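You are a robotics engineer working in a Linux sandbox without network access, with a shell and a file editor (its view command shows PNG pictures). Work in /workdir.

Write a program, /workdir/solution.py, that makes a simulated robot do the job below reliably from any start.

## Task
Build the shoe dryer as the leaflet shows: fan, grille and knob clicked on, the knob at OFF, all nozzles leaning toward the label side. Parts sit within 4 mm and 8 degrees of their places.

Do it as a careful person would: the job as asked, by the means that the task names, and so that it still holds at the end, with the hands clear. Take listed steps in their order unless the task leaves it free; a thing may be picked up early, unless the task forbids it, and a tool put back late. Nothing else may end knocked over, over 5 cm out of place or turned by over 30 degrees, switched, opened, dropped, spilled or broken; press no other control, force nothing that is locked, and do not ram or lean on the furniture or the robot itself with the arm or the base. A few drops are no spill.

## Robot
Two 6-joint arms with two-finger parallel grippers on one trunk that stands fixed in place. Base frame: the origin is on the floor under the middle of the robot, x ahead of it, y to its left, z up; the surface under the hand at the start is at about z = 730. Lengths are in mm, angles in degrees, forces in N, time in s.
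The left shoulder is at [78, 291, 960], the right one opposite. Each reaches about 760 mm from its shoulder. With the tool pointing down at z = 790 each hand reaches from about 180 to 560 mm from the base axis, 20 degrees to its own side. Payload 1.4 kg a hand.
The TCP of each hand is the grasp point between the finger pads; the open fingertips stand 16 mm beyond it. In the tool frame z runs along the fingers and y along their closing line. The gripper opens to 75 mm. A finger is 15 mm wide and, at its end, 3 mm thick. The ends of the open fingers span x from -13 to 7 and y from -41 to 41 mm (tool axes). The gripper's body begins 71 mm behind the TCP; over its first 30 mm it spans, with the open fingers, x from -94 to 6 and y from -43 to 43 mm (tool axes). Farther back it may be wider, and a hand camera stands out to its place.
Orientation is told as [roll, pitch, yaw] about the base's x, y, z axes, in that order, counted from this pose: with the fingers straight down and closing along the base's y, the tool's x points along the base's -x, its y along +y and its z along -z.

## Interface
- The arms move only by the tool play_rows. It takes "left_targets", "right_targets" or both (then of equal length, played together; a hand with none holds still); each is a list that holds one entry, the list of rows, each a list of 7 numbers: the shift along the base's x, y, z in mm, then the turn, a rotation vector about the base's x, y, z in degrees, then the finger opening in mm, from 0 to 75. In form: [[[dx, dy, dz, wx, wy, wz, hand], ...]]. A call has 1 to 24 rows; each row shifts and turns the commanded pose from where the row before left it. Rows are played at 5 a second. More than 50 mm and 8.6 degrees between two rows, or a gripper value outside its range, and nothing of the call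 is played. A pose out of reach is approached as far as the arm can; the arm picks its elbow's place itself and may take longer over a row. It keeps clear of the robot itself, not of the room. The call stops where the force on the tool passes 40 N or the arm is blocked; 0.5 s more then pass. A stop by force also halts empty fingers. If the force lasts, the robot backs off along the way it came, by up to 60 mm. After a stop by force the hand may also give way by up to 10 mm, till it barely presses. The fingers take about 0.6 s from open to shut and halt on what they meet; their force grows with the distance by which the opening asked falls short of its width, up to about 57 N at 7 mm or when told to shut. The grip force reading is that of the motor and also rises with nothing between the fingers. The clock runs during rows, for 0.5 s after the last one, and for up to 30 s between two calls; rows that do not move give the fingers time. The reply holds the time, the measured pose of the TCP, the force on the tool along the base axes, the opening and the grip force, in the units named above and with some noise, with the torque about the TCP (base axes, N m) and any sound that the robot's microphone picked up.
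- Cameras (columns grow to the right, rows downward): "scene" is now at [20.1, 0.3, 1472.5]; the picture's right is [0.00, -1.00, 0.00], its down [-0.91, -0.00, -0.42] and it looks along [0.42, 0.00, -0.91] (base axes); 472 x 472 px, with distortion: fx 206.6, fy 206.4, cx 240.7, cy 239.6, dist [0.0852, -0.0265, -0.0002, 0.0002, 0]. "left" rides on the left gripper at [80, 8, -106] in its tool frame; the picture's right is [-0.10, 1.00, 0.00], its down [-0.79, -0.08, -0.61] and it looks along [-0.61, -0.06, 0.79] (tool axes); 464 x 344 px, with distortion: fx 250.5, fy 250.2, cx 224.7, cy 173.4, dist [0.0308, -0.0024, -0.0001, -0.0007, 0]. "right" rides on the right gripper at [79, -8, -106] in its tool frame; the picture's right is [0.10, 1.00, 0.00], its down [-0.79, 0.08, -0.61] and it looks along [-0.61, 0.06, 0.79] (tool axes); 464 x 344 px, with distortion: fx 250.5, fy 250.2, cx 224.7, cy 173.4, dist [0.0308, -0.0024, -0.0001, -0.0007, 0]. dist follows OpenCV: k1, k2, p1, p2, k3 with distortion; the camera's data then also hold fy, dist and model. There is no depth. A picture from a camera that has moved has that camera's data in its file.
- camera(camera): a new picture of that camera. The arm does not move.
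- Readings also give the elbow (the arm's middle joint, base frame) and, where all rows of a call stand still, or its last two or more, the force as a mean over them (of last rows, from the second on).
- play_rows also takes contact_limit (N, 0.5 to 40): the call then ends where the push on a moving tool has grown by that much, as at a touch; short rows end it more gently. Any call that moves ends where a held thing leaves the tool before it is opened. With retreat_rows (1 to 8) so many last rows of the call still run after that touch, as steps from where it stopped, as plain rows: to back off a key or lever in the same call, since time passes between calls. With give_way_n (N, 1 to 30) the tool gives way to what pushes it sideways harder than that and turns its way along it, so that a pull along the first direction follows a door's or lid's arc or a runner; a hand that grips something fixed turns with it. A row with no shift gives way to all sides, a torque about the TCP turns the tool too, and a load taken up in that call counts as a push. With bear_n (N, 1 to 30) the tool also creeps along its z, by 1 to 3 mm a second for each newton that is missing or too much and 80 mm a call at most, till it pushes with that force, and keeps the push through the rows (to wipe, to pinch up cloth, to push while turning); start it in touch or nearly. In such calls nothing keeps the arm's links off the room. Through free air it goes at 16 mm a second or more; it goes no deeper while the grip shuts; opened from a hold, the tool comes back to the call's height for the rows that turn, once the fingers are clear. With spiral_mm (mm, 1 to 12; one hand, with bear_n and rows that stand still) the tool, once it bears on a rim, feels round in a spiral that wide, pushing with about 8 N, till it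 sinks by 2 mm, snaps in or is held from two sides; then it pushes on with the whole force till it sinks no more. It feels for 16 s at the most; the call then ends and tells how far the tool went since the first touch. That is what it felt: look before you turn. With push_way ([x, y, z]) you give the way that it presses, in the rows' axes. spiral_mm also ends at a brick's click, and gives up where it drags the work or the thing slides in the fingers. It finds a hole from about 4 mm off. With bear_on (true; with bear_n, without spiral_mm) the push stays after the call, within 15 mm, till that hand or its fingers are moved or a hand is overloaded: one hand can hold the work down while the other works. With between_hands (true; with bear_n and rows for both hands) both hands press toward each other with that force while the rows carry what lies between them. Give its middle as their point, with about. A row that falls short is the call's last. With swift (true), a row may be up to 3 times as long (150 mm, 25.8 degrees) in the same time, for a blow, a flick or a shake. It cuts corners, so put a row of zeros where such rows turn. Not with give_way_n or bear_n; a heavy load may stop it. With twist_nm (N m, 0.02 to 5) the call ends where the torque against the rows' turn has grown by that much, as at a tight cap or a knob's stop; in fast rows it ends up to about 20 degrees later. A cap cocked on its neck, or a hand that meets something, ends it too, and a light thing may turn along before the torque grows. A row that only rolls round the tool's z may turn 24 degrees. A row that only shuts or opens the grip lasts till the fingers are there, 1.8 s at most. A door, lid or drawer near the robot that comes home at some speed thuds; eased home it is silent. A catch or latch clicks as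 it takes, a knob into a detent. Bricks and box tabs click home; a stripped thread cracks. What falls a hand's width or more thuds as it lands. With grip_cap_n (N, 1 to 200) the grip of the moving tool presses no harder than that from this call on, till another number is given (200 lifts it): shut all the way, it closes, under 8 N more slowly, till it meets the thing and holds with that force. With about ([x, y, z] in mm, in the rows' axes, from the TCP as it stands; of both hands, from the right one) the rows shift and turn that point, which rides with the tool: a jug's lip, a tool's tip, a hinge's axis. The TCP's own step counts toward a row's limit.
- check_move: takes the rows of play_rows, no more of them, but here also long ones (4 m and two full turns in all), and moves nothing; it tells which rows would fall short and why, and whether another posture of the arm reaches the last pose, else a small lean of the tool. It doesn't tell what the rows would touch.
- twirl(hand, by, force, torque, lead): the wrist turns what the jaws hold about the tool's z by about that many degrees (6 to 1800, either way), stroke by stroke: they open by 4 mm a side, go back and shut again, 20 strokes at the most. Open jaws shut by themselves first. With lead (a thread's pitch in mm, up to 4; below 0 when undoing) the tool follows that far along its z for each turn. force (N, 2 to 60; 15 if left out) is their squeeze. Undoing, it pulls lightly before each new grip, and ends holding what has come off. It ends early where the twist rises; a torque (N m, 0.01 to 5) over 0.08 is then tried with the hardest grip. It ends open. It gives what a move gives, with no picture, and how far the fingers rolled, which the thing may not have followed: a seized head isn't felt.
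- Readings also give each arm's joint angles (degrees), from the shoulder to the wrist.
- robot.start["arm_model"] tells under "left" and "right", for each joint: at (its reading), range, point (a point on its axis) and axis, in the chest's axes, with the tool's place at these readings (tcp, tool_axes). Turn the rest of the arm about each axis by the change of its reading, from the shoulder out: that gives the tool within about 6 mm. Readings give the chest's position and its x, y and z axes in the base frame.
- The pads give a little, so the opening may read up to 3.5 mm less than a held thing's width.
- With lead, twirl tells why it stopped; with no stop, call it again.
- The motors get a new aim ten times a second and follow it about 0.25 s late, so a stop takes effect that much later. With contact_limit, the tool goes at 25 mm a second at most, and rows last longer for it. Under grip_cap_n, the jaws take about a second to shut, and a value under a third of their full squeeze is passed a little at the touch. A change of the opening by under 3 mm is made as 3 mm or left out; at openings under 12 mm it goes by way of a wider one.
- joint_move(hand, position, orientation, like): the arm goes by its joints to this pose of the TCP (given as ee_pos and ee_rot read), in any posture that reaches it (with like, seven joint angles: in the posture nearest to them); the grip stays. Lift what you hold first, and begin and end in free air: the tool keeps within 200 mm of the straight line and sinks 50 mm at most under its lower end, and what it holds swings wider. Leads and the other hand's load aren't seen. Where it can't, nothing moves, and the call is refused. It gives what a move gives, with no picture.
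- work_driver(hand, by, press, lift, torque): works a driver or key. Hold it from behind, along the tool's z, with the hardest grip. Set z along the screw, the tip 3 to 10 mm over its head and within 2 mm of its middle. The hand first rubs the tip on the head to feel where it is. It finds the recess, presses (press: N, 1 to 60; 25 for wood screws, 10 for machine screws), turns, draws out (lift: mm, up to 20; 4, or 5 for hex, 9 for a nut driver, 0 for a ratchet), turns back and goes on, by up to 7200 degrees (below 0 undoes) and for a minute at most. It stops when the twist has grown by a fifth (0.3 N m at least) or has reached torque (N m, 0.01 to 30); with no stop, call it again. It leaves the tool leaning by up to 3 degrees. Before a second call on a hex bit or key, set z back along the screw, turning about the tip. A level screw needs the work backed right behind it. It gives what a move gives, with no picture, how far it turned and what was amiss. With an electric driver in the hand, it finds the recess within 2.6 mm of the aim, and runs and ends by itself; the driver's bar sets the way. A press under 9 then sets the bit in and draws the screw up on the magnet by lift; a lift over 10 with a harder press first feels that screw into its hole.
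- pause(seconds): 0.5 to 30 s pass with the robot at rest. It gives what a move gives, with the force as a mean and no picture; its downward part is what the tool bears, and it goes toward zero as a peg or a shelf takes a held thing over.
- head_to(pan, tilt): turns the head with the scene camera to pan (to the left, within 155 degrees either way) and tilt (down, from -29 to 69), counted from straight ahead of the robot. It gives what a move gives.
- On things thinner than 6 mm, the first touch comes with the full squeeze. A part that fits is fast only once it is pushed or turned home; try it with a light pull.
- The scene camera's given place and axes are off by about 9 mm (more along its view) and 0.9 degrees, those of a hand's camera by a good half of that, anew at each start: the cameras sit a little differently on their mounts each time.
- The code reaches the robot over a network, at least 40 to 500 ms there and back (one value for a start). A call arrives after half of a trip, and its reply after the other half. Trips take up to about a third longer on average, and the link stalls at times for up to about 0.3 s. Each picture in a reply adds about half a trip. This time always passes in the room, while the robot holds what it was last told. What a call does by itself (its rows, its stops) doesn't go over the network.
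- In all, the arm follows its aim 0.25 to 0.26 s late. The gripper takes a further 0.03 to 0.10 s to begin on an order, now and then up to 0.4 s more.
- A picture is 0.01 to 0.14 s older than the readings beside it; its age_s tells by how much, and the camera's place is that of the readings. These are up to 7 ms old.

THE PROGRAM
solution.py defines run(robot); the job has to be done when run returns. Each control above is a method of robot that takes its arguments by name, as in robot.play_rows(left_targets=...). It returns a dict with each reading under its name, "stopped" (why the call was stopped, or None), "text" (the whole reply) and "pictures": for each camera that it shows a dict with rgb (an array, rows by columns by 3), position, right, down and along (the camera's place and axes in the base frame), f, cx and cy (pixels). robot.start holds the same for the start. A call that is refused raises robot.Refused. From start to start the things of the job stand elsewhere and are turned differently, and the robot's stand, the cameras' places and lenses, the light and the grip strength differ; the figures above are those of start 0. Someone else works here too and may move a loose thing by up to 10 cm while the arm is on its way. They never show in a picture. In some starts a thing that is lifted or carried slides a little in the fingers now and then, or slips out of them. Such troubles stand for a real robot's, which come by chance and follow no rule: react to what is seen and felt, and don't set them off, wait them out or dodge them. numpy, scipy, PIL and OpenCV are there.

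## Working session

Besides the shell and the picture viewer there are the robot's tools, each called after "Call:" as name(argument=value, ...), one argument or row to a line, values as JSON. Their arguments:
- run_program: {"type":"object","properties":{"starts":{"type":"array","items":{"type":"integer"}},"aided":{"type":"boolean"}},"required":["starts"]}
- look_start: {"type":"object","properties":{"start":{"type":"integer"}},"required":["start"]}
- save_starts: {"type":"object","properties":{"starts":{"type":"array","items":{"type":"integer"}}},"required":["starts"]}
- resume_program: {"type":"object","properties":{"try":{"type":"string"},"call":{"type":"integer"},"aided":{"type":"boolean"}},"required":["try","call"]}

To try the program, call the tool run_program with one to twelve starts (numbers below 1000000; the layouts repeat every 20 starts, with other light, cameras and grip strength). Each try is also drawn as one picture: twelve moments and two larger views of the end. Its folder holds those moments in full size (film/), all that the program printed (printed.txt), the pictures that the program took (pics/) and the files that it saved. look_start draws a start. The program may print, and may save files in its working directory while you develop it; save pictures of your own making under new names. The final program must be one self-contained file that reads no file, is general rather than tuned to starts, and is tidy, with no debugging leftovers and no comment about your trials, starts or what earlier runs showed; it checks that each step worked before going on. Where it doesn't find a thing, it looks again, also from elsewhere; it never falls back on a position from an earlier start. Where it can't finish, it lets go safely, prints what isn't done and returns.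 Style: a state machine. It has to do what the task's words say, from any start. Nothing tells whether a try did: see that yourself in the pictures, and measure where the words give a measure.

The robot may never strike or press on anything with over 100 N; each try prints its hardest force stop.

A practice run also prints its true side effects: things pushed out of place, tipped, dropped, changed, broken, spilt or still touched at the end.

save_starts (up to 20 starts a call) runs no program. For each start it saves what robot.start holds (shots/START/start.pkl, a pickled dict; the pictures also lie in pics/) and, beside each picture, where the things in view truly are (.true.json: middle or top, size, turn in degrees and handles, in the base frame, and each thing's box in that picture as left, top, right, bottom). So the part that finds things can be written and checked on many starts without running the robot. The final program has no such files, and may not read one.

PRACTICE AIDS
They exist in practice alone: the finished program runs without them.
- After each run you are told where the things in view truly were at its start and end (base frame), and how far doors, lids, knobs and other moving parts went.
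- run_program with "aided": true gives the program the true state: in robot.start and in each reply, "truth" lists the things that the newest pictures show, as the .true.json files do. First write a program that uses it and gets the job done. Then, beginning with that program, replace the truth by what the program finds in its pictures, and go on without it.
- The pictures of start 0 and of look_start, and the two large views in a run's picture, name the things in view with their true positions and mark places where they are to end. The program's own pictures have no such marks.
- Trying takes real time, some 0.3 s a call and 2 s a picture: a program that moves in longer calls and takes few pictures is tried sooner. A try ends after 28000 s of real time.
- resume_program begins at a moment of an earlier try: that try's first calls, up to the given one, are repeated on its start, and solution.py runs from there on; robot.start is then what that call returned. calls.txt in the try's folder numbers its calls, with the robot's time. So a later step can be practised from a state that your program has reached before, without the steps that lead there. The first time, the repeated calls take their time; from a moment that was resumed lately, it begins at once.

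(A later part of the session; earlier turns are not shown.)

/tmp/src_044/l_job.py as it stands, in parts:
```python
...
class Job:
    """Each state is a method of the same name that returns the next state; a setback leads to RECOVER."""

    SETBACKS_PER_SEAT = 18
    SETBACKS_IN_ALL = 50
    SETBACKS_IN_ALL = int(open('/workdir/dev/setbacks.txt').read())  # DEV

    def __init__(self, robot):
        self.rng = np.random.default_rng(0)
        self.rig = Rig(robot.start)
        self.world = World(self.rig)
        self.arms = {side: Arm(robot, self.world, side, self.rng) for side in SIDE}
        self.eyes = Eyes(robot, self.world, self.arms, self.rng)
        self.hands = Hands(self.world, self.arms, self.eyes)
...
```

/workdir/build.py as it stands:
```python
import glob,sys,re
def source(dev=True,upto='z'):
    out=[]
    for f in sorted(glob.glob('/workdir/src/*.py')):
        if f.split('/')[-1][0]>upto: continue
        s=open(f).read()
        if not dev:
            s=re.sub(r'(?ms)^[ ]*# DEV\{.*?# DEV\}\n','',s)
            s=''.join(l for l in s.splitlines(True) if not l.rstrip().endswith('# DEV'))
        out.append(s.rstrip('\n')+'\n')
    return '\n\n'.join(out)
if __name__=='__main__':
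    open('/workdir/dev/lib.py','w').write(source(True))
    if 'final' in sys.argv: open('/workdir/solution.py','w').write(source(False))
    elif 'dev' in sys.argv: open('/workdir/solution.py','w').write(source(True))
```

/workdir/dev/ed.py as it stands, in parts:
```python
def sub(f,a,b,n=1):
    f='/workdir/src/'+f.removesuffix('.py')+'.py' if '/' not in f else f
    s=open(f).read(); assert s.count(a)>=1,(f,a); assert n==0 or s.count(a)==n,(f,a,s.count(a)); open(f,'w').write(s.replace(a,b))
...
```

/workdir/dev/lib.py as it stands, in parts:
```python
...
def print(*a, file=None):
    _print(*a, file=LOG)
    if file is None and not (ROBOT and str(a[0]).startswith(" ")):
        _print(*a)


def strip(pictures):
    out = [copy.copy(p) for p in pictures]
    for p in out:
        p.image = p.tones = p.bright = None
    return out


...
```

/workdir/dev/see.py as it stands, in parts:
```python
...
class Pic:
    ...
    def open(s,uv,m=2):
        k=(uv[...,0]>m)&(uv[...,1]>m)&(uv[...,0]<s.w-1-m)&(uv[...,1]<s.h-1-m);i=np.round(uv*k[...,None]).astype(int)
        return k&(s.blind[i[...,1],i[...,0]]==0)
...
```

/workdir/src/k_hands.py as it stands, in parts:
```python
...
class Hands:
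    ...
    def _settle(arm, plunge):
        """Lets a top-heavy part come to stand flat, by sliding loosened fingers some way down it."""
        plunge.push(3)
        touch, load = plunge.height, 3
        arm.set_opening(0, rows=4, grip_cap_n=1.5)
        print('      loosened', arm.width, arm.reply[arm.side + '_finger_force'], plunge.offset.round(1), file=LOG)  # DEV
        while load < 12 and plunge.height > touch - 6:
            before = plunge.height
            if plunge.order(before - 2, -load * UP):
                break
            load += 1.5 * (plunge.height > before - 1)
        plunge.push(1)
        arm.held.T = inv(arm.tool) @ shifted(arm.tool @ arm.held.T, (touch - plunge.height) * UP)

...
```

```bash
cd /workdir; awk '/^1044 CHOOSE/,/^1162 RECOVER/' runs/046_start25/log.txt | cut -c1-170 | head -120
```

```text
1044 CHOOSE 1592.4
   small nozzle [(11.3, [('right', [385.0, 30.0, 749.0], 31), ('right', [375.0, -190.0, 740.0], 40), ('right', [375.0, -190.0, 740.0], 10), ('right', [506.0, -150.0, 845.
1045 PICK 1592.4
    refit small nozzle True 78 1.0 [-0.9 -1.1  0.2  1.  -1.  -0.3] 0.12
    shot 009 small nozzle
      creep 4.0 [-0.3 -1.8  0.6] [ 1.1 -1.2 -0.3] 0.0 [ 1.5  1.5 -0.6]
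      creep 0.0 [ 2.9 -0.8  1.6] [ 0.6 -0.4  0. ] 0.8 [ 1.2  1.8 -1.5]
      creep 29.6 [ 1.  -0.2  0.5] [ 0.5 -0.3  0.2] 3.0 [ 0.1  0.7 -0.6]
      creep 24.6 [-2.3 -0.7 -0.8] [0.  0.1 0.2] 0.0 [ 0.9  1.5 -0.1]
      creep 16.9 [-0.3  0.7 -0.4] [-0.1  0.   0.2] 3.8 [0.3 0.1 0. ]
      creep 12.8 [-2.1 -0.5 -0.7] [-0.5  0.3  0.2] 0.0 [0.  0.5 0.9]
      creep 4.4 [ 0.7 -0.4  0.5] [-0.4  0.2  0.2] 0.0 [0.2 0.4 0.7]
    refit small nozzle True 90 0.82 [ 0.  -0.   0.3 -0.1 -0.2 -0.5] -0.13
    shot 010 small nozzle
    before [ 1.1 -1.1 -0.4 -0.4  0.1  0.1]
    width 31.0 32.0 [ 0.6 -1.4 -0.3 -0.5  0.2 -0.3]
      creep 25.0 [0. 0. 0.] [0. 0. 0.] 7.2 [ 1.3  2.3 -0.9]
      creep 25.2 [1.2 2.2 0. ] [ 0.4 -0.3 -0.1] 9.1 [ 3.1  4.1 -2.1]
      creep 20.1 [0.5 2.1 0. ] [ 0.7 -0.5 -0.1] 0.0 [-0.8  0.1 -1.3]
      creep 11.9 [-0.6  0.6  0. ] [0.4 0.2 0.1] 0.0 [ 0.8 -0.1 -1.9]
      creep 6.0 [0.3 1.  0. ] [0.6 0.  0.2] 0.0 [ 1.3 -0.1 -1.6]
    hold [(58, 71), (60, 69)] [ 0.3 -0.4 -0.2 -1.4  0.  -5. ] 0.29
1064 CARRY 1624.2
   carry [(7.7, [('right', [506.0, -151.0, 845.0], 40), ('right', [375.0, -190.0, 740.0], 40), ('right', [375.0, -190.0, 740.0], 10), ('right', [506.0, -151.0, 845.0], 10
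1064 PUT_DOWN 1624.2
    hold [(57, 71), (59, 71)] [ 0.5 -0.1 -0.5 -0.1 -0.1  0.2] 0.14
      creep 15.7 [-0.2  0.1  0. ] [-0.2 -0.2  0.1] 0.0 [0.1 0.8 0.2]
      creep 10.2 [-0.1  0.7  0. ] [-0.1 -0.2  0.2] 0.0 [ 0.2 -0.7  1.3]
      creep 4.4 [1.2 1.  0. ] [ 0.  -0.4  0.1] 0.0 [-1.5 -1.2  1.3]
      order 6.0 [0 0 0] [1.6 0.8 5.9] [-0.3 -0.6  0.6] 
      order 6.0 [0 0 0] [ 0.2 -0.2  4.8] [0.9 0.2 0.4] 
      order 3.0 [0 0 0] [ 0.2 -0.3  2.7] [-0.3  0.   1.1] 
      order 0.0 [0 0 0] [-0.1 -0.5  0.1] [ 0.3 -2.1  0.9] 
      order -3.0 [0 0 0] [-0.1 -0.6 -0.1] [-1.8 -2.3  2.2] 
      order -6.0 [0 0 0] [ 0.1 -0.7 -0.3] [-1.3 -1.3  3.3] 
      order -0.3 [ 0.  0. -3.] [-0.4 -0.1 -0.6] [-0.5 -0.7  3.9] 
      loosened 31.7 5.4 [-0.2 -0.6 -0.6]
      order -2.6 [-0. -0. -3.] [-0.5 -0.4 -1.1] [-0.6 -1.   4.2] 
      order -3.1 [-0.  -0.  -4.5] [-1.   0.2 -2. ] [ 0.  -0.7  6.4] 
      order -4.0 [-0. -0. -6.] [-0.6  0.7 -3.2] [0.2 0.3 7.8] 
      order -5.2 [-0. -0. -6.] [-0.5  0.5 -3.3] [-0.6 -1.6  8.7] 
      order -5.3 [-0.  -0.  -7.5] [-1.   1.3 -3.8] [ 0.9 -0.1  8.2] 
      order -5.8 [-0. -0. -9.] [-1.2  1.2 -4.4] [ 0.6 -0.8 11.8] 
      order -6.4 [ -0.   -0.  -10.5] [-0.9  1.3 -6.1] [ 0.6 -1.8 13.1] 
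      order -8.1 [ -0.   -0.  -10.5] [-1.   1.2 -6.2] [-0.5 -2.  14. ] 
      order -6.2 [ 0.  0. -1.] [ 0.   0.1 -2.6] [ 1.2 -0.3  4. ] 
      creep 37.7 [ 0.5  0.6 -0.5] [ 0.1 -0.1  0. ] 4.8 [-0.9 -3.3  2.8]
      creep 36.5 [ 0.4 -0.3  0.3] [ 0.3  0.5 -0.1] 0.0 [-0.4 -1.3  0. ]
      creep 31.5 [-1.6 -3.4  2.9] [-0.3  1.5 -0. ] 2.3 [-0.8 -0.7 -1. ]
      creep 27.8 [ 0.8 -0.9  0.9] [0.2 0.1 0.2] 0.0 [ 0.1 -0.6 -0.8]
      creep 23.2 [ 0.6 -0.   0.1] [ 0.6 -0.3 -0. ] 0.0 [ 1.  -1.1 -0.8]
      creep 18.4 [ 0.6 -0.5  0.5] [ 0.5 -0.4 -0. ] 0.0 [ 1.   1.3 -0.3]
      creep 12.4 [-0.4 -0.  -0. ] [ 0.5 -0.4 -0. ] 0.0 [ 0.   0.5 -0.7]
      creep 6.5 [-0.1  0.1 -0.1] [ 0.5 -0.4  0.1] 0.0 [-0.1 -1.2 -0.8]
    refit small nozzle False 78 0.3 [-11.6  -1.    0.6  -2.7  -3.4  -3.7] 0.01
    shot 011 small nozzle
PUT_DOWN: the small nozzle is not where it was
1097 RECOVER 1670.0
1097 FIND 1670.0
  targets [[371, -198, 771], [325, -230, 742], [365, -190, 752]]
    in seat small nozzle 0.0 [ 2.1 -0.9  0.7 -0.4 -0.3 -1.3]
    small nozzle [0.91] [ 345. -214.  749.]
1114 CHOOSE 1700.6
   small nozzle [(11.1, [('right', [370.0, -194.0, 750.0], 36), ('right', [369.0, -190.0, 740.0], 40), ('right', [369.0, -190.0, 740.0], 10), ('right', [506.0, -151.0, 84
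1115 PICK 1700.6
    refit small nozzle True 77 0.9 [-0.9  0.5  0.2  0.3 -0.2  0.3] -0.0
    shot 012 small nozzle
      creep 3.7 [-0.7 -0.5 -0.6] [ 0.1 -0.1  0.4] 0.0 [-0.4 -0.7  1.1]
      creep 33.1 [ 0.4 -0.2  0.2] [ 0.2 -0.2  0.4] 0.0 [-1.7 -1.   0.5]
      creep 26.1 [3.5 0.1 2.3] [ 0.3 -0.7  0.3] 0.0 [-1.4 -0.3  0.6]
      creep 17.6 [-1.4  0.2 -0.8] [ 0.2 -0.5  0.3] 0.0 [-1.6 -0.1  0.4]
      creep 9.6 [0.7 0.3 0.6] [ 0.3 -0.6  0.3] 0.0 [-1.6  0.2  1.7]
      creep 2.3 [-0.9 -0.1 -0.6] [ 0.3 -0.5  0.3] 0.0 [-0.9 -1.1  1.3]
    refit small nozzle True 86 0.95 [-0.1  0.7 -1.5 -0.7  1.2  0.6] -0.07
    shot 013 small nozzle
    before [ 1.3  0.6 -0.3  0.3 -0.7  0.3]
    width 32.3 32.4 [-0.2  0.3 -0.8  0.2 -0.4  0.3]
      creep 25.0 [0. 0. 0.] [0. 0. 0.] 3.0 [ 0.4  0.3 -1.6]
      creep 21.0 [ 1.4 -0.   0. ] [ 0.1 -0.4  0. ] 0.0 [ 1.   0.8 -0.6]
      creep 13.6 [-0.8  0.1  0. ] [ 0.  -0.2  0.1] 0.0 [-0.2  0.4 -1.6]
      creep 6.7 [ 0.6 -0.   0. ] [ 0.1 -0.4  0. ] 0.0 [-3.  -1.   0.1]
    hold [(-37, 63), (-9, 64), (47, 64)] [ 0.4  0.4  1.3 -1.3  4.2  7.5] -0.17
1132 CARRY 1728.3
   carry [(7.7, [('right', [506.0, -151.0, 845.0], 35), ('right', [377.0, -198.0, 740.0], 35), ('right', [377.0, -198.0, 740.0], 10), ('right', [506.0, -151.0, 845.0], 10
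1132 PUT_DOWN 1728.3
    hold [(33, 65), (39, 61), (47, 62)] [-1.2  0.1 -1.3  0.3 -4.5 -0.3] 0.2
      creep 15.6 [-0.7  1.6  0. ] [ 3.6  3.1 -0.7] 0.0 [-1.7  1.5 -0.3]
      creep 9.2 [-0.6 -0.4  0. ] [ 0.3 -0.4  0.5] 0.0 [-1.8  0.   0.3]
      creep 4.5 [ 1.2 -0.3  0. ] [ 0.2 -1.   0.3] 0.0 [ 1.6  0.2 -0.3]
      order 6.0 [0 0 0] [ 0.3 -0.3  6.1] [-0.6 -0.3 -0.5] 
      order 3.0 [0 0 0] [ 0.7 -0.1  4.7] [-1.2  0.2  2.1] 
      order 0.0 [0 0 0] [ 1.2 -0.6  5. ] [-1.1  0.   1.3] 
      order -3.0 [0 0 0] [ 0.9 -0.1  4.8] [-4.3 -0.3  5.1] 
      order -6.0 [0 0 0] [ 1.2 -0.   4.9] [-3.2  0.3  4.3] 
      order 4.9 [ 0.  0. -3.] [ 0.6 -0.9  3.9] [ 0.4 -0.8  2.4] 
      loosened 32.7 5.0 [ 0.5 -1.3  3.4]
      order 1.4 [-0. -0. -3.] [ 0.6 -0.7  2.8] [-1.6 -0.6  5.5] 
      order 0.8 [-0.  -0.  -4.5] [ 1.4 -2.3  2.9] [-2.9  0.1  8.6] 
      order 0.9 [-0. -0. -6.] [ 1.3 -2.5  2.3] [-4.3  1.3  9.6] 
      order 0.3 [-0.  -0.  -7.5] [ 1.6 -2.7  1.7] [-2.6  0.8 11.3] 
      order -0.3 [-0. -0. -9.] [ 1.5 -3.2  1.3] [-4.1 -0.3 12.8] 
      order -0.7 [ -0.   -0.  -10.5] [ 1.4 -3.1  0.5] [-5.   0.2 14.3] 
      order 0.5 [ 0.  0. -1.] [ 1.  -1.3  4.5] [-1.  -0.2  4.5] 
      creep 37.6 [ 0.3 -0.5 -0.5] [-0.  -0.1 -0.1] 5.1 [-0.2 -0.5  4.8]
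      creep 36.8 [-1.   0.3  0.7] [-0.1 -0.1  0. ] 7.8 [-2.8 -0.7  0.7]
      creep 33.4 [-2.3  2.1  2.7] [0.2 0.4 0.1] 11.5 [ 1.2  0.2 -0.6]
      creep 31.2 [-0.   2.5  1.8] [ 0.1 -0.3  0.2] 0.0 [ 0.6  0.5 -0.9]
      creep 25.3 [ 0.3 -0.3 -0.4] [ 0.2 -0.2  0.2] 0.0 [ 0.1  0.2 -0.4]
      creep 18.1 [-1.  -0.6  0.1] [0.1 0.1 0.3] 0.0 [ 1.   0.5 -0.9]
      creep 13.0 [0.7 0.9 0.3] [ 0.1 -0.1  0.3] 0.0 [-1.3  0.8 -0.8]
      creep 5.8 [-0.9 -0.9 -0.1] [0.2 0.2 0.2] 0.0 [-0.4  0.9 -0.7]
    refit small nozzle False 77 0.18 [-11.5  -3.6   2.2   7.4  -6.9   5.1] 0.1
    shot 014 small nozzle
PUT_DOWN: the small nozzle is not where it was
1162 RECOVER 1770.0
```

```bash
cd /workdir; cat > dev/t76.py <<'EOF'
import glob,re,sys
for f in sorted(glob.glob('/workdir/runs/0[4-9]*_start*/log.txt')):
    L=open(f).read().split('\n')
    for i,l in enumerate(L):
        if 'loosened' in l:
            j=i
            while j>0 and not L[j].strip().startswith('width'): j-=1
            w=L[j].split()[1:3]
            k=i+1; last=[]
            while 'order' in L[k]: last.append(L[k]); k+=1
            while k<len(L) and 'refit' not in L[k]: k+=1
            def h(s):
                m=re.findall(r'\[([^\]]*)\]',s)
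                return [float(x) for x in m[1].split()], [float(x) for x in m[2].split()], [float(x) for x in m[0].split()]
            t=h(L[i-1])[0][2]
            hh=[x for x in L[j:i] if 'hold' in x][-1].strip()
            print(f.split('/')[3], w, 'touch',t,'deep',round(h(last[-2])[0][2]-t,1) if len(last)>1 else None,'load',h(last[-2])[2][2] if len(last)>1 else None,'end',round(h(last[-1])[0][2]-t,1), L[k].split()[1:4] if k<len(L) else '', re.findall(r'\(([^)]*)\)',hh)[-1])
EOF
python3 dev/t76.py; sed -n '/^class Plunge/,$p' src/h_arm.py
```

```text
class Plunge:
    """Lowers a point of the tool along the upright line through its goal, and pushes there.

    It keeps track of the command, so that the push can be taken back without a jump. The joints are
    soft, the wrist most of all, so each is wound up by just the torque that a straight push needs.
    """

    STIFFNESS = np.radians([80.0, 80.0, 80.0, 10.0, 10.0, 10.0])

    def __init__(self, arm, goal, point):
        self.arm, self.goal, self.point = arm, goal, point
        self.command, self.trim = read_pose(arm.reply, arm.side), self.offset * LEVEL
        self.ordered, self.load, self.clicked = self.height, 0.0, False

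    @property
    def offset(self):
        return move(self.arm.tool, self.point) - move(self.goal, self.point)

    @property
    def height(self):
        return self.offset[2]

    def _wound(self, offset, force):
        """The command that puts the point at an offset from its goal and pushes there with a force in N."""
        arm = self.arm
        q = arm.rig.aim(arm.side, shifted(self.goal, self.trim + offset))
        places = move(forward(arm.side, q + np.vstack([np.zeros(6), np.eye(6)])), [self.point])[:, 0]
        return forward(arm.side, q + (places[1:] - places[0]) @ force / np.radians(1000) / self.STIFFNESS)

    def _play(self, commands):
        arm, step = self.arm, step_between(self.command, commands[0])
        lead_in = stepped(self.command, np.linspace(0, 1, 3 + int(norm(step / [8, 8, 8, 2, 2, 2])))[:, None] * step)
        poses = np.array([*lead_in, *commands[1:]])
        stopped = arm.play([*step_between(poses[:-1], poses[1:]), np.zeros(6)])
        self.command = read_pose(arm.reply, arm.side) if stopped else poses[-1]
        self.clicked |= any(sound in str(arm.reply.get("heard")) for sound in ("snap", "click"))
        return stopped

    def order(self, height, force=(0, 0, 0)):
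        """Commands a height over the goal, and a further force in N; tells why it was cut short, if so."""
        stopped = self._play([self._wound(height * UP, force)])
        self.ordered, self.load = (self.height, 0.0) if stopped else (height, -force[2])
        print('      order', round(float(height), 1), np.round(force, 1), self.offset.round(1), self.arm.force, self.arm.reply.get("heard") or '', file=LOG)  # DEV
        return stopped

    def shift_goal(self, shift):
        """Moves the goal and leaves the command where it is."""
        self.goal, self.trim, self.ordered = shifted(self.goal, shift), self.trim - shift * LEVEL, self.ordered - shift[2]

    def turn_goal(self, turn):
        """Turns the goal about the upright line."""
        middle = move(self.goal, self.point)
        self.goal = pose(rz(turn), middle) @ pose(p=-middle) @ self.goal

    def steer(self, height):
        """Works the point onto its line while coming down to about a height."""
        for _ in range(5 + int(max(self.height - height, 0) / 4)):
            self.trim -= 0.9 * self.offset * LEVEL
            above = self.height - height
            if self.order(self.ordered - (min(above, 4) if above > 0 else -3 * (above < -2))):
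                raise Setback("the part met something")
            if norm(self.offset * LEVEL) < 0.5 and self.height < height + 2 or self.ordered < self.height - 7:
                return

    def sink(self, expected):
        """Goes straight down till it meets something, which is expected below a height."""
        slow = 0
        while self.height > -6 and self.ordered > self.height - 10:
            before, bearing = self.height, self.arm.force[2]
            stopped = self.order(self.ordered - 3)
            slow = slow + 1 if before - self.height < 1.5 and self.height < expected else 0
            if stopped or slow > 1 or (slow and self.arm.force[2] > bearing + 2):
                return

    def centre(self):
        """Slides the point back onto its line, bearing lightly on the rim that it has met."""
        self.push(1.5)
        rim = self.height
        for _ in range(4):
            if norm(self.offset * LEVEL) > 0.7 and self.height > rim - 1.5:
                self.trim -= 0.8 * self.offset * LEVEL
                self.push(1.5)

    def stir(self, sideways):
        """Circles once on a rim, with a light push down and a given one to the side."""
        rim, ways = self.height, rz(np.arange(0, 361, 30))[..., 0]
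        self._play([self._wound(rim * UP + sideways / 3 * way, sideways * way - 3 * UP) for way in ways])
        print('      stir', sideways, self.offset.round(1), self.arm.force, file=LOG)  # DEV

    def push(self, down, sideways=(0, 0, 0)):
        return self.order(self.height, sideways - down * UP)

    def ease(self):
        """Takes the push back in steps, so that the arm does not spring up."""
        height = self.height
        for load in np.linspace(self.load, 1, int(self.load / 8) + 2)[1:]:
            height = min(self.height, height + 1.5)
            self.order(height, -load * UP)

    def rise(self, height):
        """Draws straight back up to a height; tells whether the part came along under a light pull."""
        self.ordered = self.height
        while self.height < height:
            before = self.height
            stopped = self.order(self.ordered + 5)
            lag = self.ordered - self.height
            if stopped or lag > 24 or (lag > 13 and self.arm.force[2] < -4):
                self.push(1)
                return False
            if self.height > before + 2:
                self.trim -= 0.7 * self.offset * LEVEL
        return TrueTraceback (most recent call last):
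  File "/workdir/dev/t76.py", line 17, in <module>
    print(f.split('/')[3], w, 'touch',t,'deep',round(h(last[-2])[0][2]-t,1) if len(last)>1 else None,'load',h(last[-2])[2][2] if len(last)>1 else None,'end',round(h(last[-1])[0][2]-t,1), L[k].split()[1:4] if k<len(L) else '', re.findall(r'\(([^)]*)\)',hh)[-1])
                                                                                                                                                                                                                                  ~~~~~~~~~~~~~~~~~~~~~~~~~~~~~^^^^
IndexError: list index out of range
```

```bash
cd /workdir; sed -i "s/re.findall(r'\\\\((\[^)\]\*)\\\\)',hh)\[-1\]/re.findall(r'\\\\(([^)]*)\\\\)',hh)[-1:]/" dev/t76.py; python3 dev/t76.py 2>&1 | tail -50
```

```text
040_start9 ['43.2', '44.2'] touch 0.4 deep -5.0 load -7.5 end -7.2 ['large', 'nozzle', 'True'] []
040_start9 ['33.1', '34.3'] touch -0.2 deep -6.5 load -7.5 end -6.5 ['small', 'nozzle', 'True'] []
040_start9 ['43.2', '44.2'] touch -0.8 deep -8.4 load -9.0 end -8.0 ['large', 'nozzle', 'True'] []
040_start9 ['42.9', '44.2'] touch -1.6 deep -1.6 load -6.0 end -6.1 ['small', 'nozzle', 'True'] []
040_start9 ['33.1', '34.3'] touch -1.1 deep -10.0 load -7.5 end -9.9 ['small', 'nozzle', 'True'] []
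040_start9 ['43.2', '44.2'] touch -0.7 deep -6.5 load -7.5 end -5.6 ['large', 'nozzle', 'True'] []
041_start20 ['31.8', '32.9'] touch -0.1 deep -6.4 load -6.0 end -4.6 ['small', 'nozzle', 'True'] []
041_start20 ['43.0', '44.2'] touch -1.2 deep -6.3 load -6.0 end -6.0 ['large', 'nozzle', 'True'] []
041_start21 ['43.2', '44.2'] touch -0.4 deep -6.1 load -9.0 end -5.7 ['large', 'nozzle', 'False'] []
041_start21 ['43.2', '44.2'] touch -1.9 deep -8.2 load -6.0 end -8.6 ['large', 'nozzle', 'True'] []
041_start23 ['38.2', '41.5'] touch 1.8 deep -12.2 load -9.0 end -12.6 ['large', 'nozzle', 'True'] []
041_start25 ['33.0', '33.6'] touch 0.1 deep -6.3 load -6.0 end -5.8 ['small', 'nozzle', 'True'] []
041_start25 ['33.0', '33.6'] touch -2.4 deep -6.3 load -6.0 end -5.4 ['small', 'nozzle', 'True'] []
041_start25 ['33.0', '33.6'] touch 2.8 deep -9.2 load -7.5 end -8.8 ['small', 'nozzle', 'True'] []
041_start25 ['33.0', '33.6'] touch 3.1 deep -7.7 load -7.5 end -7.0 ['small', 'nozzle', 'True'] []
041_start27 ['32.9', '33.6'] touch -0.6 deep -8.6 load -7.5 end -7.8 ['small', 'nozzle', 'True'] []
041_start27 ['42.2', '43.2'] touch -0.2 deep -7.3 load -7.5 end -6.3 ['large', 'nozzle', 'True'] []
042_start23 ['41.2', '41.9'] touch 0.1 deep -6.1 load -7.5 end -5.4 ['large', 'nozzle', 'True'] ['44, 88']
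042_start28 ['32.6', '33.6'] touch -0.2 deep -8.3 load -7.5 end -8.1 ['small', 'nozzle', 'True'] ['35, 46']
042_start28 ['42.4', '43.2'] touch 0.1 deep -11.2 load -9.0 end -10.8 ['large', 'nozzle', 'True'] ['46, 95']
042_start28 ['42.4', '43.2'] touch 1.5 deep -6.8 load -9.0 end -5.8 ['large', 'nozzle', 'False'] ['56, 86']
042_start28 ['43.0', '44.2'] touch 0.5 deep -13.1 load -7.5 end -13.1 ['large', 'nozzle', 'True'] ['100, 102']
042_start30 ['42.7', '43.2'] touch -0.5 deep -8.4 load -7.5 end -8.2 ['large', 'nozzle', 'True'] ['32, 33']
042_start36 ['42.7', '43.2'] touch -0.0 deep -9.3 load -10.5 end -8.5 ['large', 'nozzle', 'True'] ['55, 76']
044_start22 ['33.0', '33.6'] touch 0.1 deep -8.0 load -9.0 end -7.6 ['small', 'nozzle', 'True'] ['41, 50']
044_start22 ['33.0', '34.3'] touch -0.7 deep -9.2 load -7.5 end -8.0 ['small', 'nozzle', 'True'] ['43, 47']
044_start22 ['43.2', '44.2'] touch 1.8 deep -9.5 load -10.5 end -8.9 ['large', 'nozzle', 'True'] ['77, 125']
044_start26 ['33.0', '34.3'] touch -0.6 deep -9.9 load -7.5 end -9.1 ['small', 'nozzle', 'True'] ['30, 47']
044_start26 ['43.0', '44.2'] touch -0.3 deep -10.1 load -7.5 end -10.3 ['large', 'nozzle', 'True'] ['24, 29']
044_start30 ['42.7', '43.2'] touch -0.5 deep -8.3 load -7.5 end -8.1 ['large', 'nozzle', 'True'] ['33, 33']
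044_start30 ['43.2', '44.2'] touch -0.0 deep -7.0 load -7.5 end -5.6 ['large', 'nozzle', 'True'] ['88, 112']
044_start31 ['33.0', '34.3'] touch -0.5 deep -8.1 load -9.0 end -6.7 ['small', 'nozzle', 'True'] ['37, 60']
044_start31 ['43.0', '44.2'] touch -0.4 deep -9.5 load -7.5 end -8.3 ['large', 'nozzle', 'True'] ['51, 80']
044_start31 ['43.2', '44.2'] touch -2.9 deep -13.1 load -9.0 end -13.0 ['large', 'nozzle', 'True'] ['36, 39']
044_start33 ['32.9', '33.6'] touch -1.0 deep -7.0 load -7.5 end -6.3 ['small', 'nozzle', 'True'] ['36, 36']
044_start33 ['43.1', '44.2'] touch -0.9 deep -8.7 load -7.5 end -7.5 ['large', 'nozzle', 'True'] ['50, 79']
044_start33 ['43.1', '44.2'] touch -0.8 deep -8.5 load -7.5 end -6.5 ['large', 'nozzle', 'True'] ['95, 106']
044_start37 ['29.8', '30.4'] touch -0.2 deep -6.9 load -9.0 end -5.4 ['small', 'nozzle', 'True'] ['72, 86']
044_start37 ['33.0', '33.6'] touch -0.6 deep -9.0 load -7.5 end -7.8 ['small', 'nozzle', 'True'] ['39, 46']
045_start25 ['33.0', '33.6'] touch 0.2 deep -7.8 load -6.0 end -6.9 ['small', 'nozzle', 'True'] ['35, 47']
045_start32 ['32.9', '34.3'] touch -1.5 deep -9.6 load -6.0 end -9.8 ['small', 'nozzle', 'True'] ['21, 22']
045_start32 ['42.6', '43.2'] touch 0.3 deep -7.2 load -7.5 end -7.0 ['large', 'nozzle', 'True'] ['38, 38']
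045_start34 ['43.2', '44.2'] touch 0.7 deep -12.6 load -7.5 end -12.0 ['large', 'nozzle', 'True'] ['23, 57']
045_start38 ['33.0', '34.3'] touch -0.3 deep -10.4 load -7.5 end -10.2 ['small', 'nozzle', 'True'] ['27, 38']
045_start39 ['33.0', '33.6'] touch 0.7 deep -6.7 load -7.5 end -6.4 ['small', 'nozzle', 'True'] ['38, 46']
045_start39 ['42.9', '44.2'] touch 0.0 deep -9.3 load -9.0 end -9.3 ['large', 'nozzle', 'True'] ['19, 42']
045_start39 ['42.6', '43.2'] touch -1.4 deep -12.6 load -9.0 end -11.0 ['large', 'nozzle', 'True'] ['50, 83']
046_start25 ['31.0', '32.0'] touch -0.6 deep -5.6 load -10.5 end -2.0 ['small', 'nozzle', 'False'] ['59, 71']
046_start25 ['32.3', '32.4'] touch 3.9 deep -3.4 load -10.5 end 0.6 ['small', 'nozzle', 'False'] ['47, 62']
046_start25 ['32.7', '32.9'] touch -0.5 deep -7.6 load -6.0 end -6.1 ['small', 'nozzle', 'True'] ['53, 59']
```

```bash
cd /workdir; cat > /tmp/e1.py <<'EOF'
from ed import *
sub('k_hands.py', "while load < 12 and plunge.height > touch - 6:", "while load < 16 and plunge.height > touch - 4 - load / 3:")
sub('l_job.py', "SETBACKS_PER_SEAT = 18", "SETBACKS_PER_SEAT = 28")
sub('l_job.py', "SETBACKS_IN_ALL = 50\n", "SETBACKS_IN_ALL = 60\n")
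EOF
cd dev; cat ed.py; PYTHONPATH=. python3 /tmp/e1.py; cd ..; : > dev/resume.txt; echo 45 > dev/setbacks.txt; python3 build.py dev; grep -n "SETBACKS_PER_SEAT =\|SETBACKS_IN_ALL =\|while load" solution.py
```

```text
def sub(f,a,b,n=1):
    f='/workdir/src/'+f.removesuffix('.py')+'.py' if '/' not in f else f
    s=open(f).read(); assert s.count(a)>=1,(f,a); assert n==0 or s.count(a)==n,(f,a,s.count(a)); open(f,'w').write(s.replace(a,b))
def between(f,a,b,new):
    f='/workdir/src/'+f.removesuffix('.py')+'.py' if '/' not in f else f
    s=open(f).read(); i=s.index(a); j=s.index(b,i+len(a)) if b else len(s); open(f,'w').write(s[:i]+new+s[j:])
2390:        while load < 16 and plunge.height > touch - 4 - load / 3:
2542:    SETBACKS_PER_SEAT = 28
2543:    SETBACKS_IN_ALL = 60
2544:    SETBACKS_IN_ALL = int(open('/workdir/dev/setbacks.txt').read())  # DEV
```

Call:
run_program(
  starts=[24,29,38,45,47,56],
)

```text
start 24: the program ran to its end; ended at 1570 s after 1002 calls; force stops 0; side effects: none; picture: runs/047_start24/film.png
truly, at the start (base frame, mm): white dryer base middle [492.0, -34.0, 775.0], turned -89.0 degrees; blue air filter middle [337.0, -1.0, 747.0], turned -89.0 degrees; short air tube middle [556.0, 345.0, 777.0], turned -137.0 degrees; small orange nozzle middle [355.0, 118.0, 771.0], turned -169.0 degrees; short air tube middle [574.0, -243.0, 777.0], turned 126.0 degrees; small orange nozzle middle [454.0, -254.0, 771.0], turned -165.0 degrees; long air tube middle [556.0, 222.0, 805.0], turned 140.0 degrees; large orange nozzle middle [453.0, 267.0, 780.0], turned 18.0 degrees; long air tube middle [296.0, -339.0, 805.0], turned 90.0 degrees; large orange nozzle middle [425.0, -418.0, 780.0], turned 151.0 degrees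; black fan rotor middle [280.0, 64.0, 754.0], turned -75.0 degrees; grey fan grille middle [271.0, -91.0, 748.0], turned 40.0 degrees; black timer knob middle [306.0, -221.0, 748.0], turned -72.0 degrees; brown work board middle [437.0, -35.0, 744.0], turned -89.0 degrees
truly, at the end (base frame, mm): white dryer base middle [492.0, -34.0, 775.0], turned -89.0 degrees; blue air filter middle [454.0, -3.0, 807.0], turned -54.0 degrees; short air tube middle [451.0, 74.0, 821.0], turned 90.0 degrees; small orange nozzle middle [441.0, 74.0, 876.0], turned -89.0 degrees; short air tube middle [453.0, -142.0, 821.0], turned 91.0 degrees; small orange nozzle middle [442.0, -143.0, 876.0], turned -89.0 degrees; long air tube middle [537.0, 21.0, 849.0], turned 90.0 degrees; large orange nozzle middle [520.0, 21.0, 940.0], turned -90.0 degrees; long air tube middle [538.0, -89.0, 849.0], turned 90.0 degrees; large orange nozzle middle [521.0, -90.0, 940.0], turned -90.0 degrees; grey fan grille middle [454.0, -3.0, 810.0], turned 99.0 degrees; black timer knob middle [451.0, -79.0, 809.0], turned -89.0 degrees

start 29: the program ran to its end; ended at 1581 s after 1060 calls; force stops 0; side effects: none; picture: runs/047_start29/film.png
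truly, at the start (base frame, mm): white dryer base middle [535.0, 20.0, 775.0], turned -90.0 degrees; blue air filter middle [393.0, -132.0, 747.0], turned -28.0 degrees; short air tube middle [550.0, 335.0, 777.0], turned 111.0 degrees; small orange nozzle middle [532.0, 252.0, 771.0], turned 141.0 degrees; short air tube middle [702.0, -270.0, 743.0], turned -82.0 degrees; small orange nozzle middle [481.0, -173.0, 771.0], turned -76.0 degrees; long air tube middle [661.0, 352.0, 795.0], turned -129.0 degrees; large orange nozzle middle [425.0, 325.0, 784.0], turned -180.0 degrees; long air tube middle [371.0, -378.0, 805.0], turned 98.0 degrees; black fan rotor middle [346.0, 383.0, 754.0], turned 44.0 degrees; grey fan grille middle [380.0, -32.0, 749.0], turned -90.0 degrees; black timer knob middle [323.0, -140.0, 748.0], turned 35.0 degrees; brown work board middle [480.0, 20.0, 744.0], turned -90.0 degrees
truly, at the end (base frame, mm): white dryer base middle [535.0, 20.0, 775.0], turned -90.0 degrees; blue air filter middle [498.0, 52.0, 807.0], turned -14.0 degrees; short air tube middle [496.0, 128.0, 821.0], turned 90.0 degrees; small orange nozzle middle [487.0, 128.0, 876.0], turned -90.0 degrees; short air tube middle [495.0, -88.0, 821.0], turned 92.0 degrees; small orange nozzle middle [485.0, -88.0, 876.0], turned -90.0 degrees; long air tube middle [581.0, 74.0, 849.0], turned -90.0 degrees; large orange nozzle middle [563.0, 75.0, 940.0], turned -91.0 degrees; long air tube middle [580.0, -35.0, 849.0], turned 87.0 degrees; large orange nozzle middle [563.0, -36.0, 940.0], turned -89.0 degrees; grey fan grille middle [497.0, 52.0, 810.0], turned -138.0 degrees; black timer knob middle [493.0, -24.0, 809.0], turned -90.0 degrees

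start 38: the program ran to its end; ended at 1501 s after 1048 calls; force stops 0; side effects: none; picture: runs/047_start38/film.png
truly, at the start (base frame, mm): white dryer base middle [485.0, -80.0, 775.0], turned -90.0 degrees; blue air filter middle [274.0, 140.0, 747.0], turned 118.0 degrees; short air tube middle [566.0, 259.0, 777.0], turned -64.0 degrees; small orange nozzle middle [464.0, 171.0, 771.0], turned 18.0 degrees; short air tube middle [551.0, -265.0, 777.0], turned 87.0 degrees; small orange nozzle middle [463.0, -290.0, 771.0], turned 138.0 degrees; long air tube middle [667.0, 196.0, 747.0], turned -90.0 degrees; large orange nozzle middle [475.0, 305.0, 780.0], turned -19.0 degrees; long air tube middle [315.0, -348.0, 805.0], turned -92.0 degrees; large orange nozzle middle [472.0, -495.0, 780.0], turned -31.0 degrees; black fan rotor middle [369.0, 322.0, 754.0], turned 144.0 degrees; grey fan grille middle [330.0, -132.0, 749.0], turned -90.0 degrees; black timer knob middle [363.0, -266.0, 748.0], turned 177.0 degrees; brown work board middle [430.0, -80.0, 744.0], turned -90.0 degrees
truly, at the end (base frame, mm): white dryer base middle [485.0, -80.0, 775.0], turned -90.0 degrees; blue air filter middle [446.0, -48.0, 807.0], turned -172.0 degrees; short air tube middle [444.0, 28.0, 821.0], turned -90.0 degrees; small orange nozzle middle [434.0, 29.0, 876.0], turned -90.0 degrees; short air tube middle [444.0, -188.0, 821.0], turned 91.0 degrees; small orange nozzle middle [435.0, -188.0, 876.0], turned -90.0 degrees; long air tube middle [529.0, -25.0, 849.0], turned -90.0 degrees; large orange nozzle middle [513.0, -24.0, 940.0], turned -91.0 degrees; long air tube middle [531.0, -134.0, 849.0], turned -90.0 degrees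; large orange nozzle middle [513.0, -134.0, 940.0], turned -90.0 degrees; grey fan grille middle [447.0, -48.0, 810.0], turned 162.0 degrees; black timer knob middle [443.0, -124.0, 809.0], turned -90.0 degrees

start 45: the program ran to its end; ended at 1780 s after 1203 calls; force stops 0; side effects: none; picture: runs/047_start45/film.png
truly, at the start (base frame, mm): white dryer base middle [542.0, -41.0, 775.0], turned -88.0 degrees; blue air filter middle [329.0, 222.0, 747.0], turned 20.0 degrees; short air tube middle [604.0, 289.0, 777.0], turned -33.0 degrees; small orange nozzle middle [496.0, 244.0, 771.0], turned 103.0 degrees; short air tube middle [578.0, -232.0, 777.0], turned -107.0 degrees; small orange nozzle middle [498.0, -306.0, 753.0], turned 0.0 degrees; long air tube middle [658.0, 207.0, 795.0], turned -74.0 degrees; large orange nozzle middle [435.0, 372.0, 780.0], turned -105.0 degrees; long air tube middle [367.0, -391.0, 805.0], turned 66.0 degrees; large orange nozzle middle [505.0, -403.0, 780.0], turned -144.0 degrees; black fan rotor middle [502.0, 180.0, 754.0], turned 134.0 degrees; grey fan grille middle [389.0, -98.0, 749.0], turned -88.0 degrees; black timer knob middle [429.0, -187.0, 748.0], turned -117.0 degrees; brown work board middle [487.0, -43.0, 744.0], turned -88.0 degrees
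truly, at the end (base frame, mm): white dryer base middle [542.0, -41.0, 775.0], turned -88.0 degrees; blue air filter middle [503.0, -10.0, 807.0], turned -8.0 degrees; short air tube middle [500.0, 65.0, 821.0], turned -89.0 degrees; small orange nozzle middle [496.0, -152.0, 876.0], turned -88.0 degrees; short air tube middle [506.0, -151.0, 821.0], turned -88.0 degrees; small orange nozzle middle [489.0, 65.0, 876.0], turned -89.0 degrees; long air tube middle [585.0, 14.0, 849.0], turned -88.0 degrees; large orange nozzle middle [568.0, 15.0, 940.0], turned -91.0 degrees; long air tube middle [588.0, -95.0, 849.0], turned 91.0 degrees; large orange nozzle middle [571.0, -97.0, 940.0], turned -87.0 degrees; grey fan grille middle [503.0, -11.0, 810.0], turned -86.0 degrees; black timer knob middle [502.0, -87.0, 809.0], turned -91.0 degrees
PICK: the small nozzle is not where it was
PUT_DOWN: the small nozzle is not where it was

start 47: the program ran to its end; ended at 1561 s after 1043 calls; force stops 0; side effects: none; picture: runs/047_start47/film.png
truly, at the start (base frame, mm): white dryer base middle [536.0, -71.0, 775.0], turned -90.0 degrees; blue air filter middle [351.0, -40.0, 747.0], turned 93.0 degrees; short air tube middle [640.0, 218.0, 777.0], turned -103.0 degrees; small orange nozzle middle [416.0, 137.0, 771.0], turned 86.0 degrees; short air tube middle [633.0, -330.0, 777.0], turned 117.0 degrees; small orange nozzle middle [437.0, -302.0, 775.0], turned -90.0 degrees; long air tube middle [585.0, 174.0, 805.0], turned 116.0 degrees; large orange nozzle middle [406.0, 224.0, 755.0], turned -104.0 degrees; long air tube middle [523.0, -345.0, 805.0], turned -23.0 degrees; large orange nozzle middle [494.0, -496.0, 780.0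], turned -32.0 degrees; black fan rotor middle [413.0, 332.0, 754.0], turned 136.0 degrees; grey fan grille middle [323.0, -122.0, 749.0], turned 140.0 degrees; black timer knob middle [377.0, -286.0, 748.0], turned 157.0 degrees; brown work board middle [481.0, -71.0, 744.0], turned -90.0 degrees
truly, at the end (base frame, mm): white dryer base middle [536.0, -71.0, 775.0], turned -90.0 degrees; blue air filter middle [499.0, -39.0, 807.0], turned -22.0 degrees; short air tube middle [496.0, 36.0, 821.0], turned -88.0 degrees; small orange nozzle middle [485.0, 36.0, 876.0], turned -90.0 degrees; short air tube middle [497.0, -179.0, 821.0], turned 90.0 degrees; small orange nozzle middle [487.0, -179.0, 876.0], turned -90.0 degrees; long air tube middle [582.0, -17.0, 849.0], turned 88.0 degrees; large orange nozzle middle [564.0, -17.0, 940.0], turned -90.0 degrees; long air tube middle [582.0, -126.0, 849.0], turned -89.0 degrees; large orange nozzle middle [565.0, -126.0, 940.0], turned -90.0 degrees; grey fan grille middle [498.0, -39.0, 810.0], turned 27.0 degrees; black timer knob middle [495.0, -115.0, 809.0], turned -91.0 degrees

start 56: the program ran to its end; ended at 3162 s after 1886 calls; force stops 0; side effects: none; picture: runs/047_start56/film.png
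truly, at the start (base frame, mm): white dryer base middle [435.0, 20.0, 775.0], turned -90.0 degrees; blue air filter middle [211.0, 257.0, 745.0], turned -43.0 degrees; short air tube middle [473.0, 281.0, 777.0], turned 91.0 degrees; small orange nozzle middle [295.0, 198.0, 771.0], turned -52.0 degrees; short air tube middle [598.0, -298.0, 743.0], turned 94.0 degrees; small orange nozzle middle [426.0, -227.0, 771.0], turned -177.0 degrees; long air tube middle [514.0, 400.0, 805.0], turned 11.0 degrees; large orange nozzle middle [314.0, 313.0, 763.0], turned 153.0 degrees; long air tube middle [465.0, -480.0, 746.0], turned -176.0 degrees; large orange nozzle middle [292.0, -285.0, 757.0], turned -36.0 degrees; black fan rotor middle [399.0, 294.0, 754.0], turned -32.0 degrees; grey fan grille middle [210.0, -77.0, 747.0], turned 157.0 degrees; black timer knob middle [252.0, -161.0, 748.0], turned 140.0 degrees; brown work board middle [380.0, 20.0, 744.0], turned -90.0 degrees
truly, at the end (base frame, mm): white dryer base middle [434.0, 22.0, 775.0], turned -90.0 degrees; blue air filter middle [395.0, 55.0, 807.0], turned 134.0 degrees; short air tube middle [394.0, 130.0, 821.0], turned 91.0 degrees; small orange nozzle middle [385.0, 130.0, 876.0], turned -91.0 degrees; short air tube middle [394.0, -86.0, 821.0], turned 89.0 degrees; small orange nozzle middle [384.0, -86.0, 876.0], turned -90.0 degrees; long air tube middle [478.0, 78.0, 849.0], turned -91.0 degrees; large orange nozzle middle [461.0, 78.0, 940.0], turned -90.0 degrees; long air tube middle [479.0, -32.0, 849.0], turned 90.0 degrees; large orange nozzle middle [462.0, -31.0, 940.0], turned -93.0 degrees; grey fan grille middle [396.0, 54.0, 810.0], turned 68.0 degrees; black timer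 knob middle [392.0, -22.0, 809.0], turned -91.0 degrees
INSERT: the filter does not go in
INSERT: the filter does not go in
INSERT: the part has shifted too far in the fingers
INSERT: the part has shifted too far in the fingers
CHOOSE: no free path
CHOOSE: no free path
CHOOSE: no free path
CHOOSE: no free path
CHOOSE: no free path
CHOOSE: no free path
CHOOSE: no free path
CHOOSE: no free path
CHOOSE: no free path
CHOOSE: no free path
CHOOSE: no free path
CHOOSE: no free path
CHOOSE: no free path
CHOOSE: no free path
CHOOSE: no free path
CHOOSE: no free path
CHOOSE: no free path
INSERT: the base is not where it was
INSERT: the base is not where it was
```

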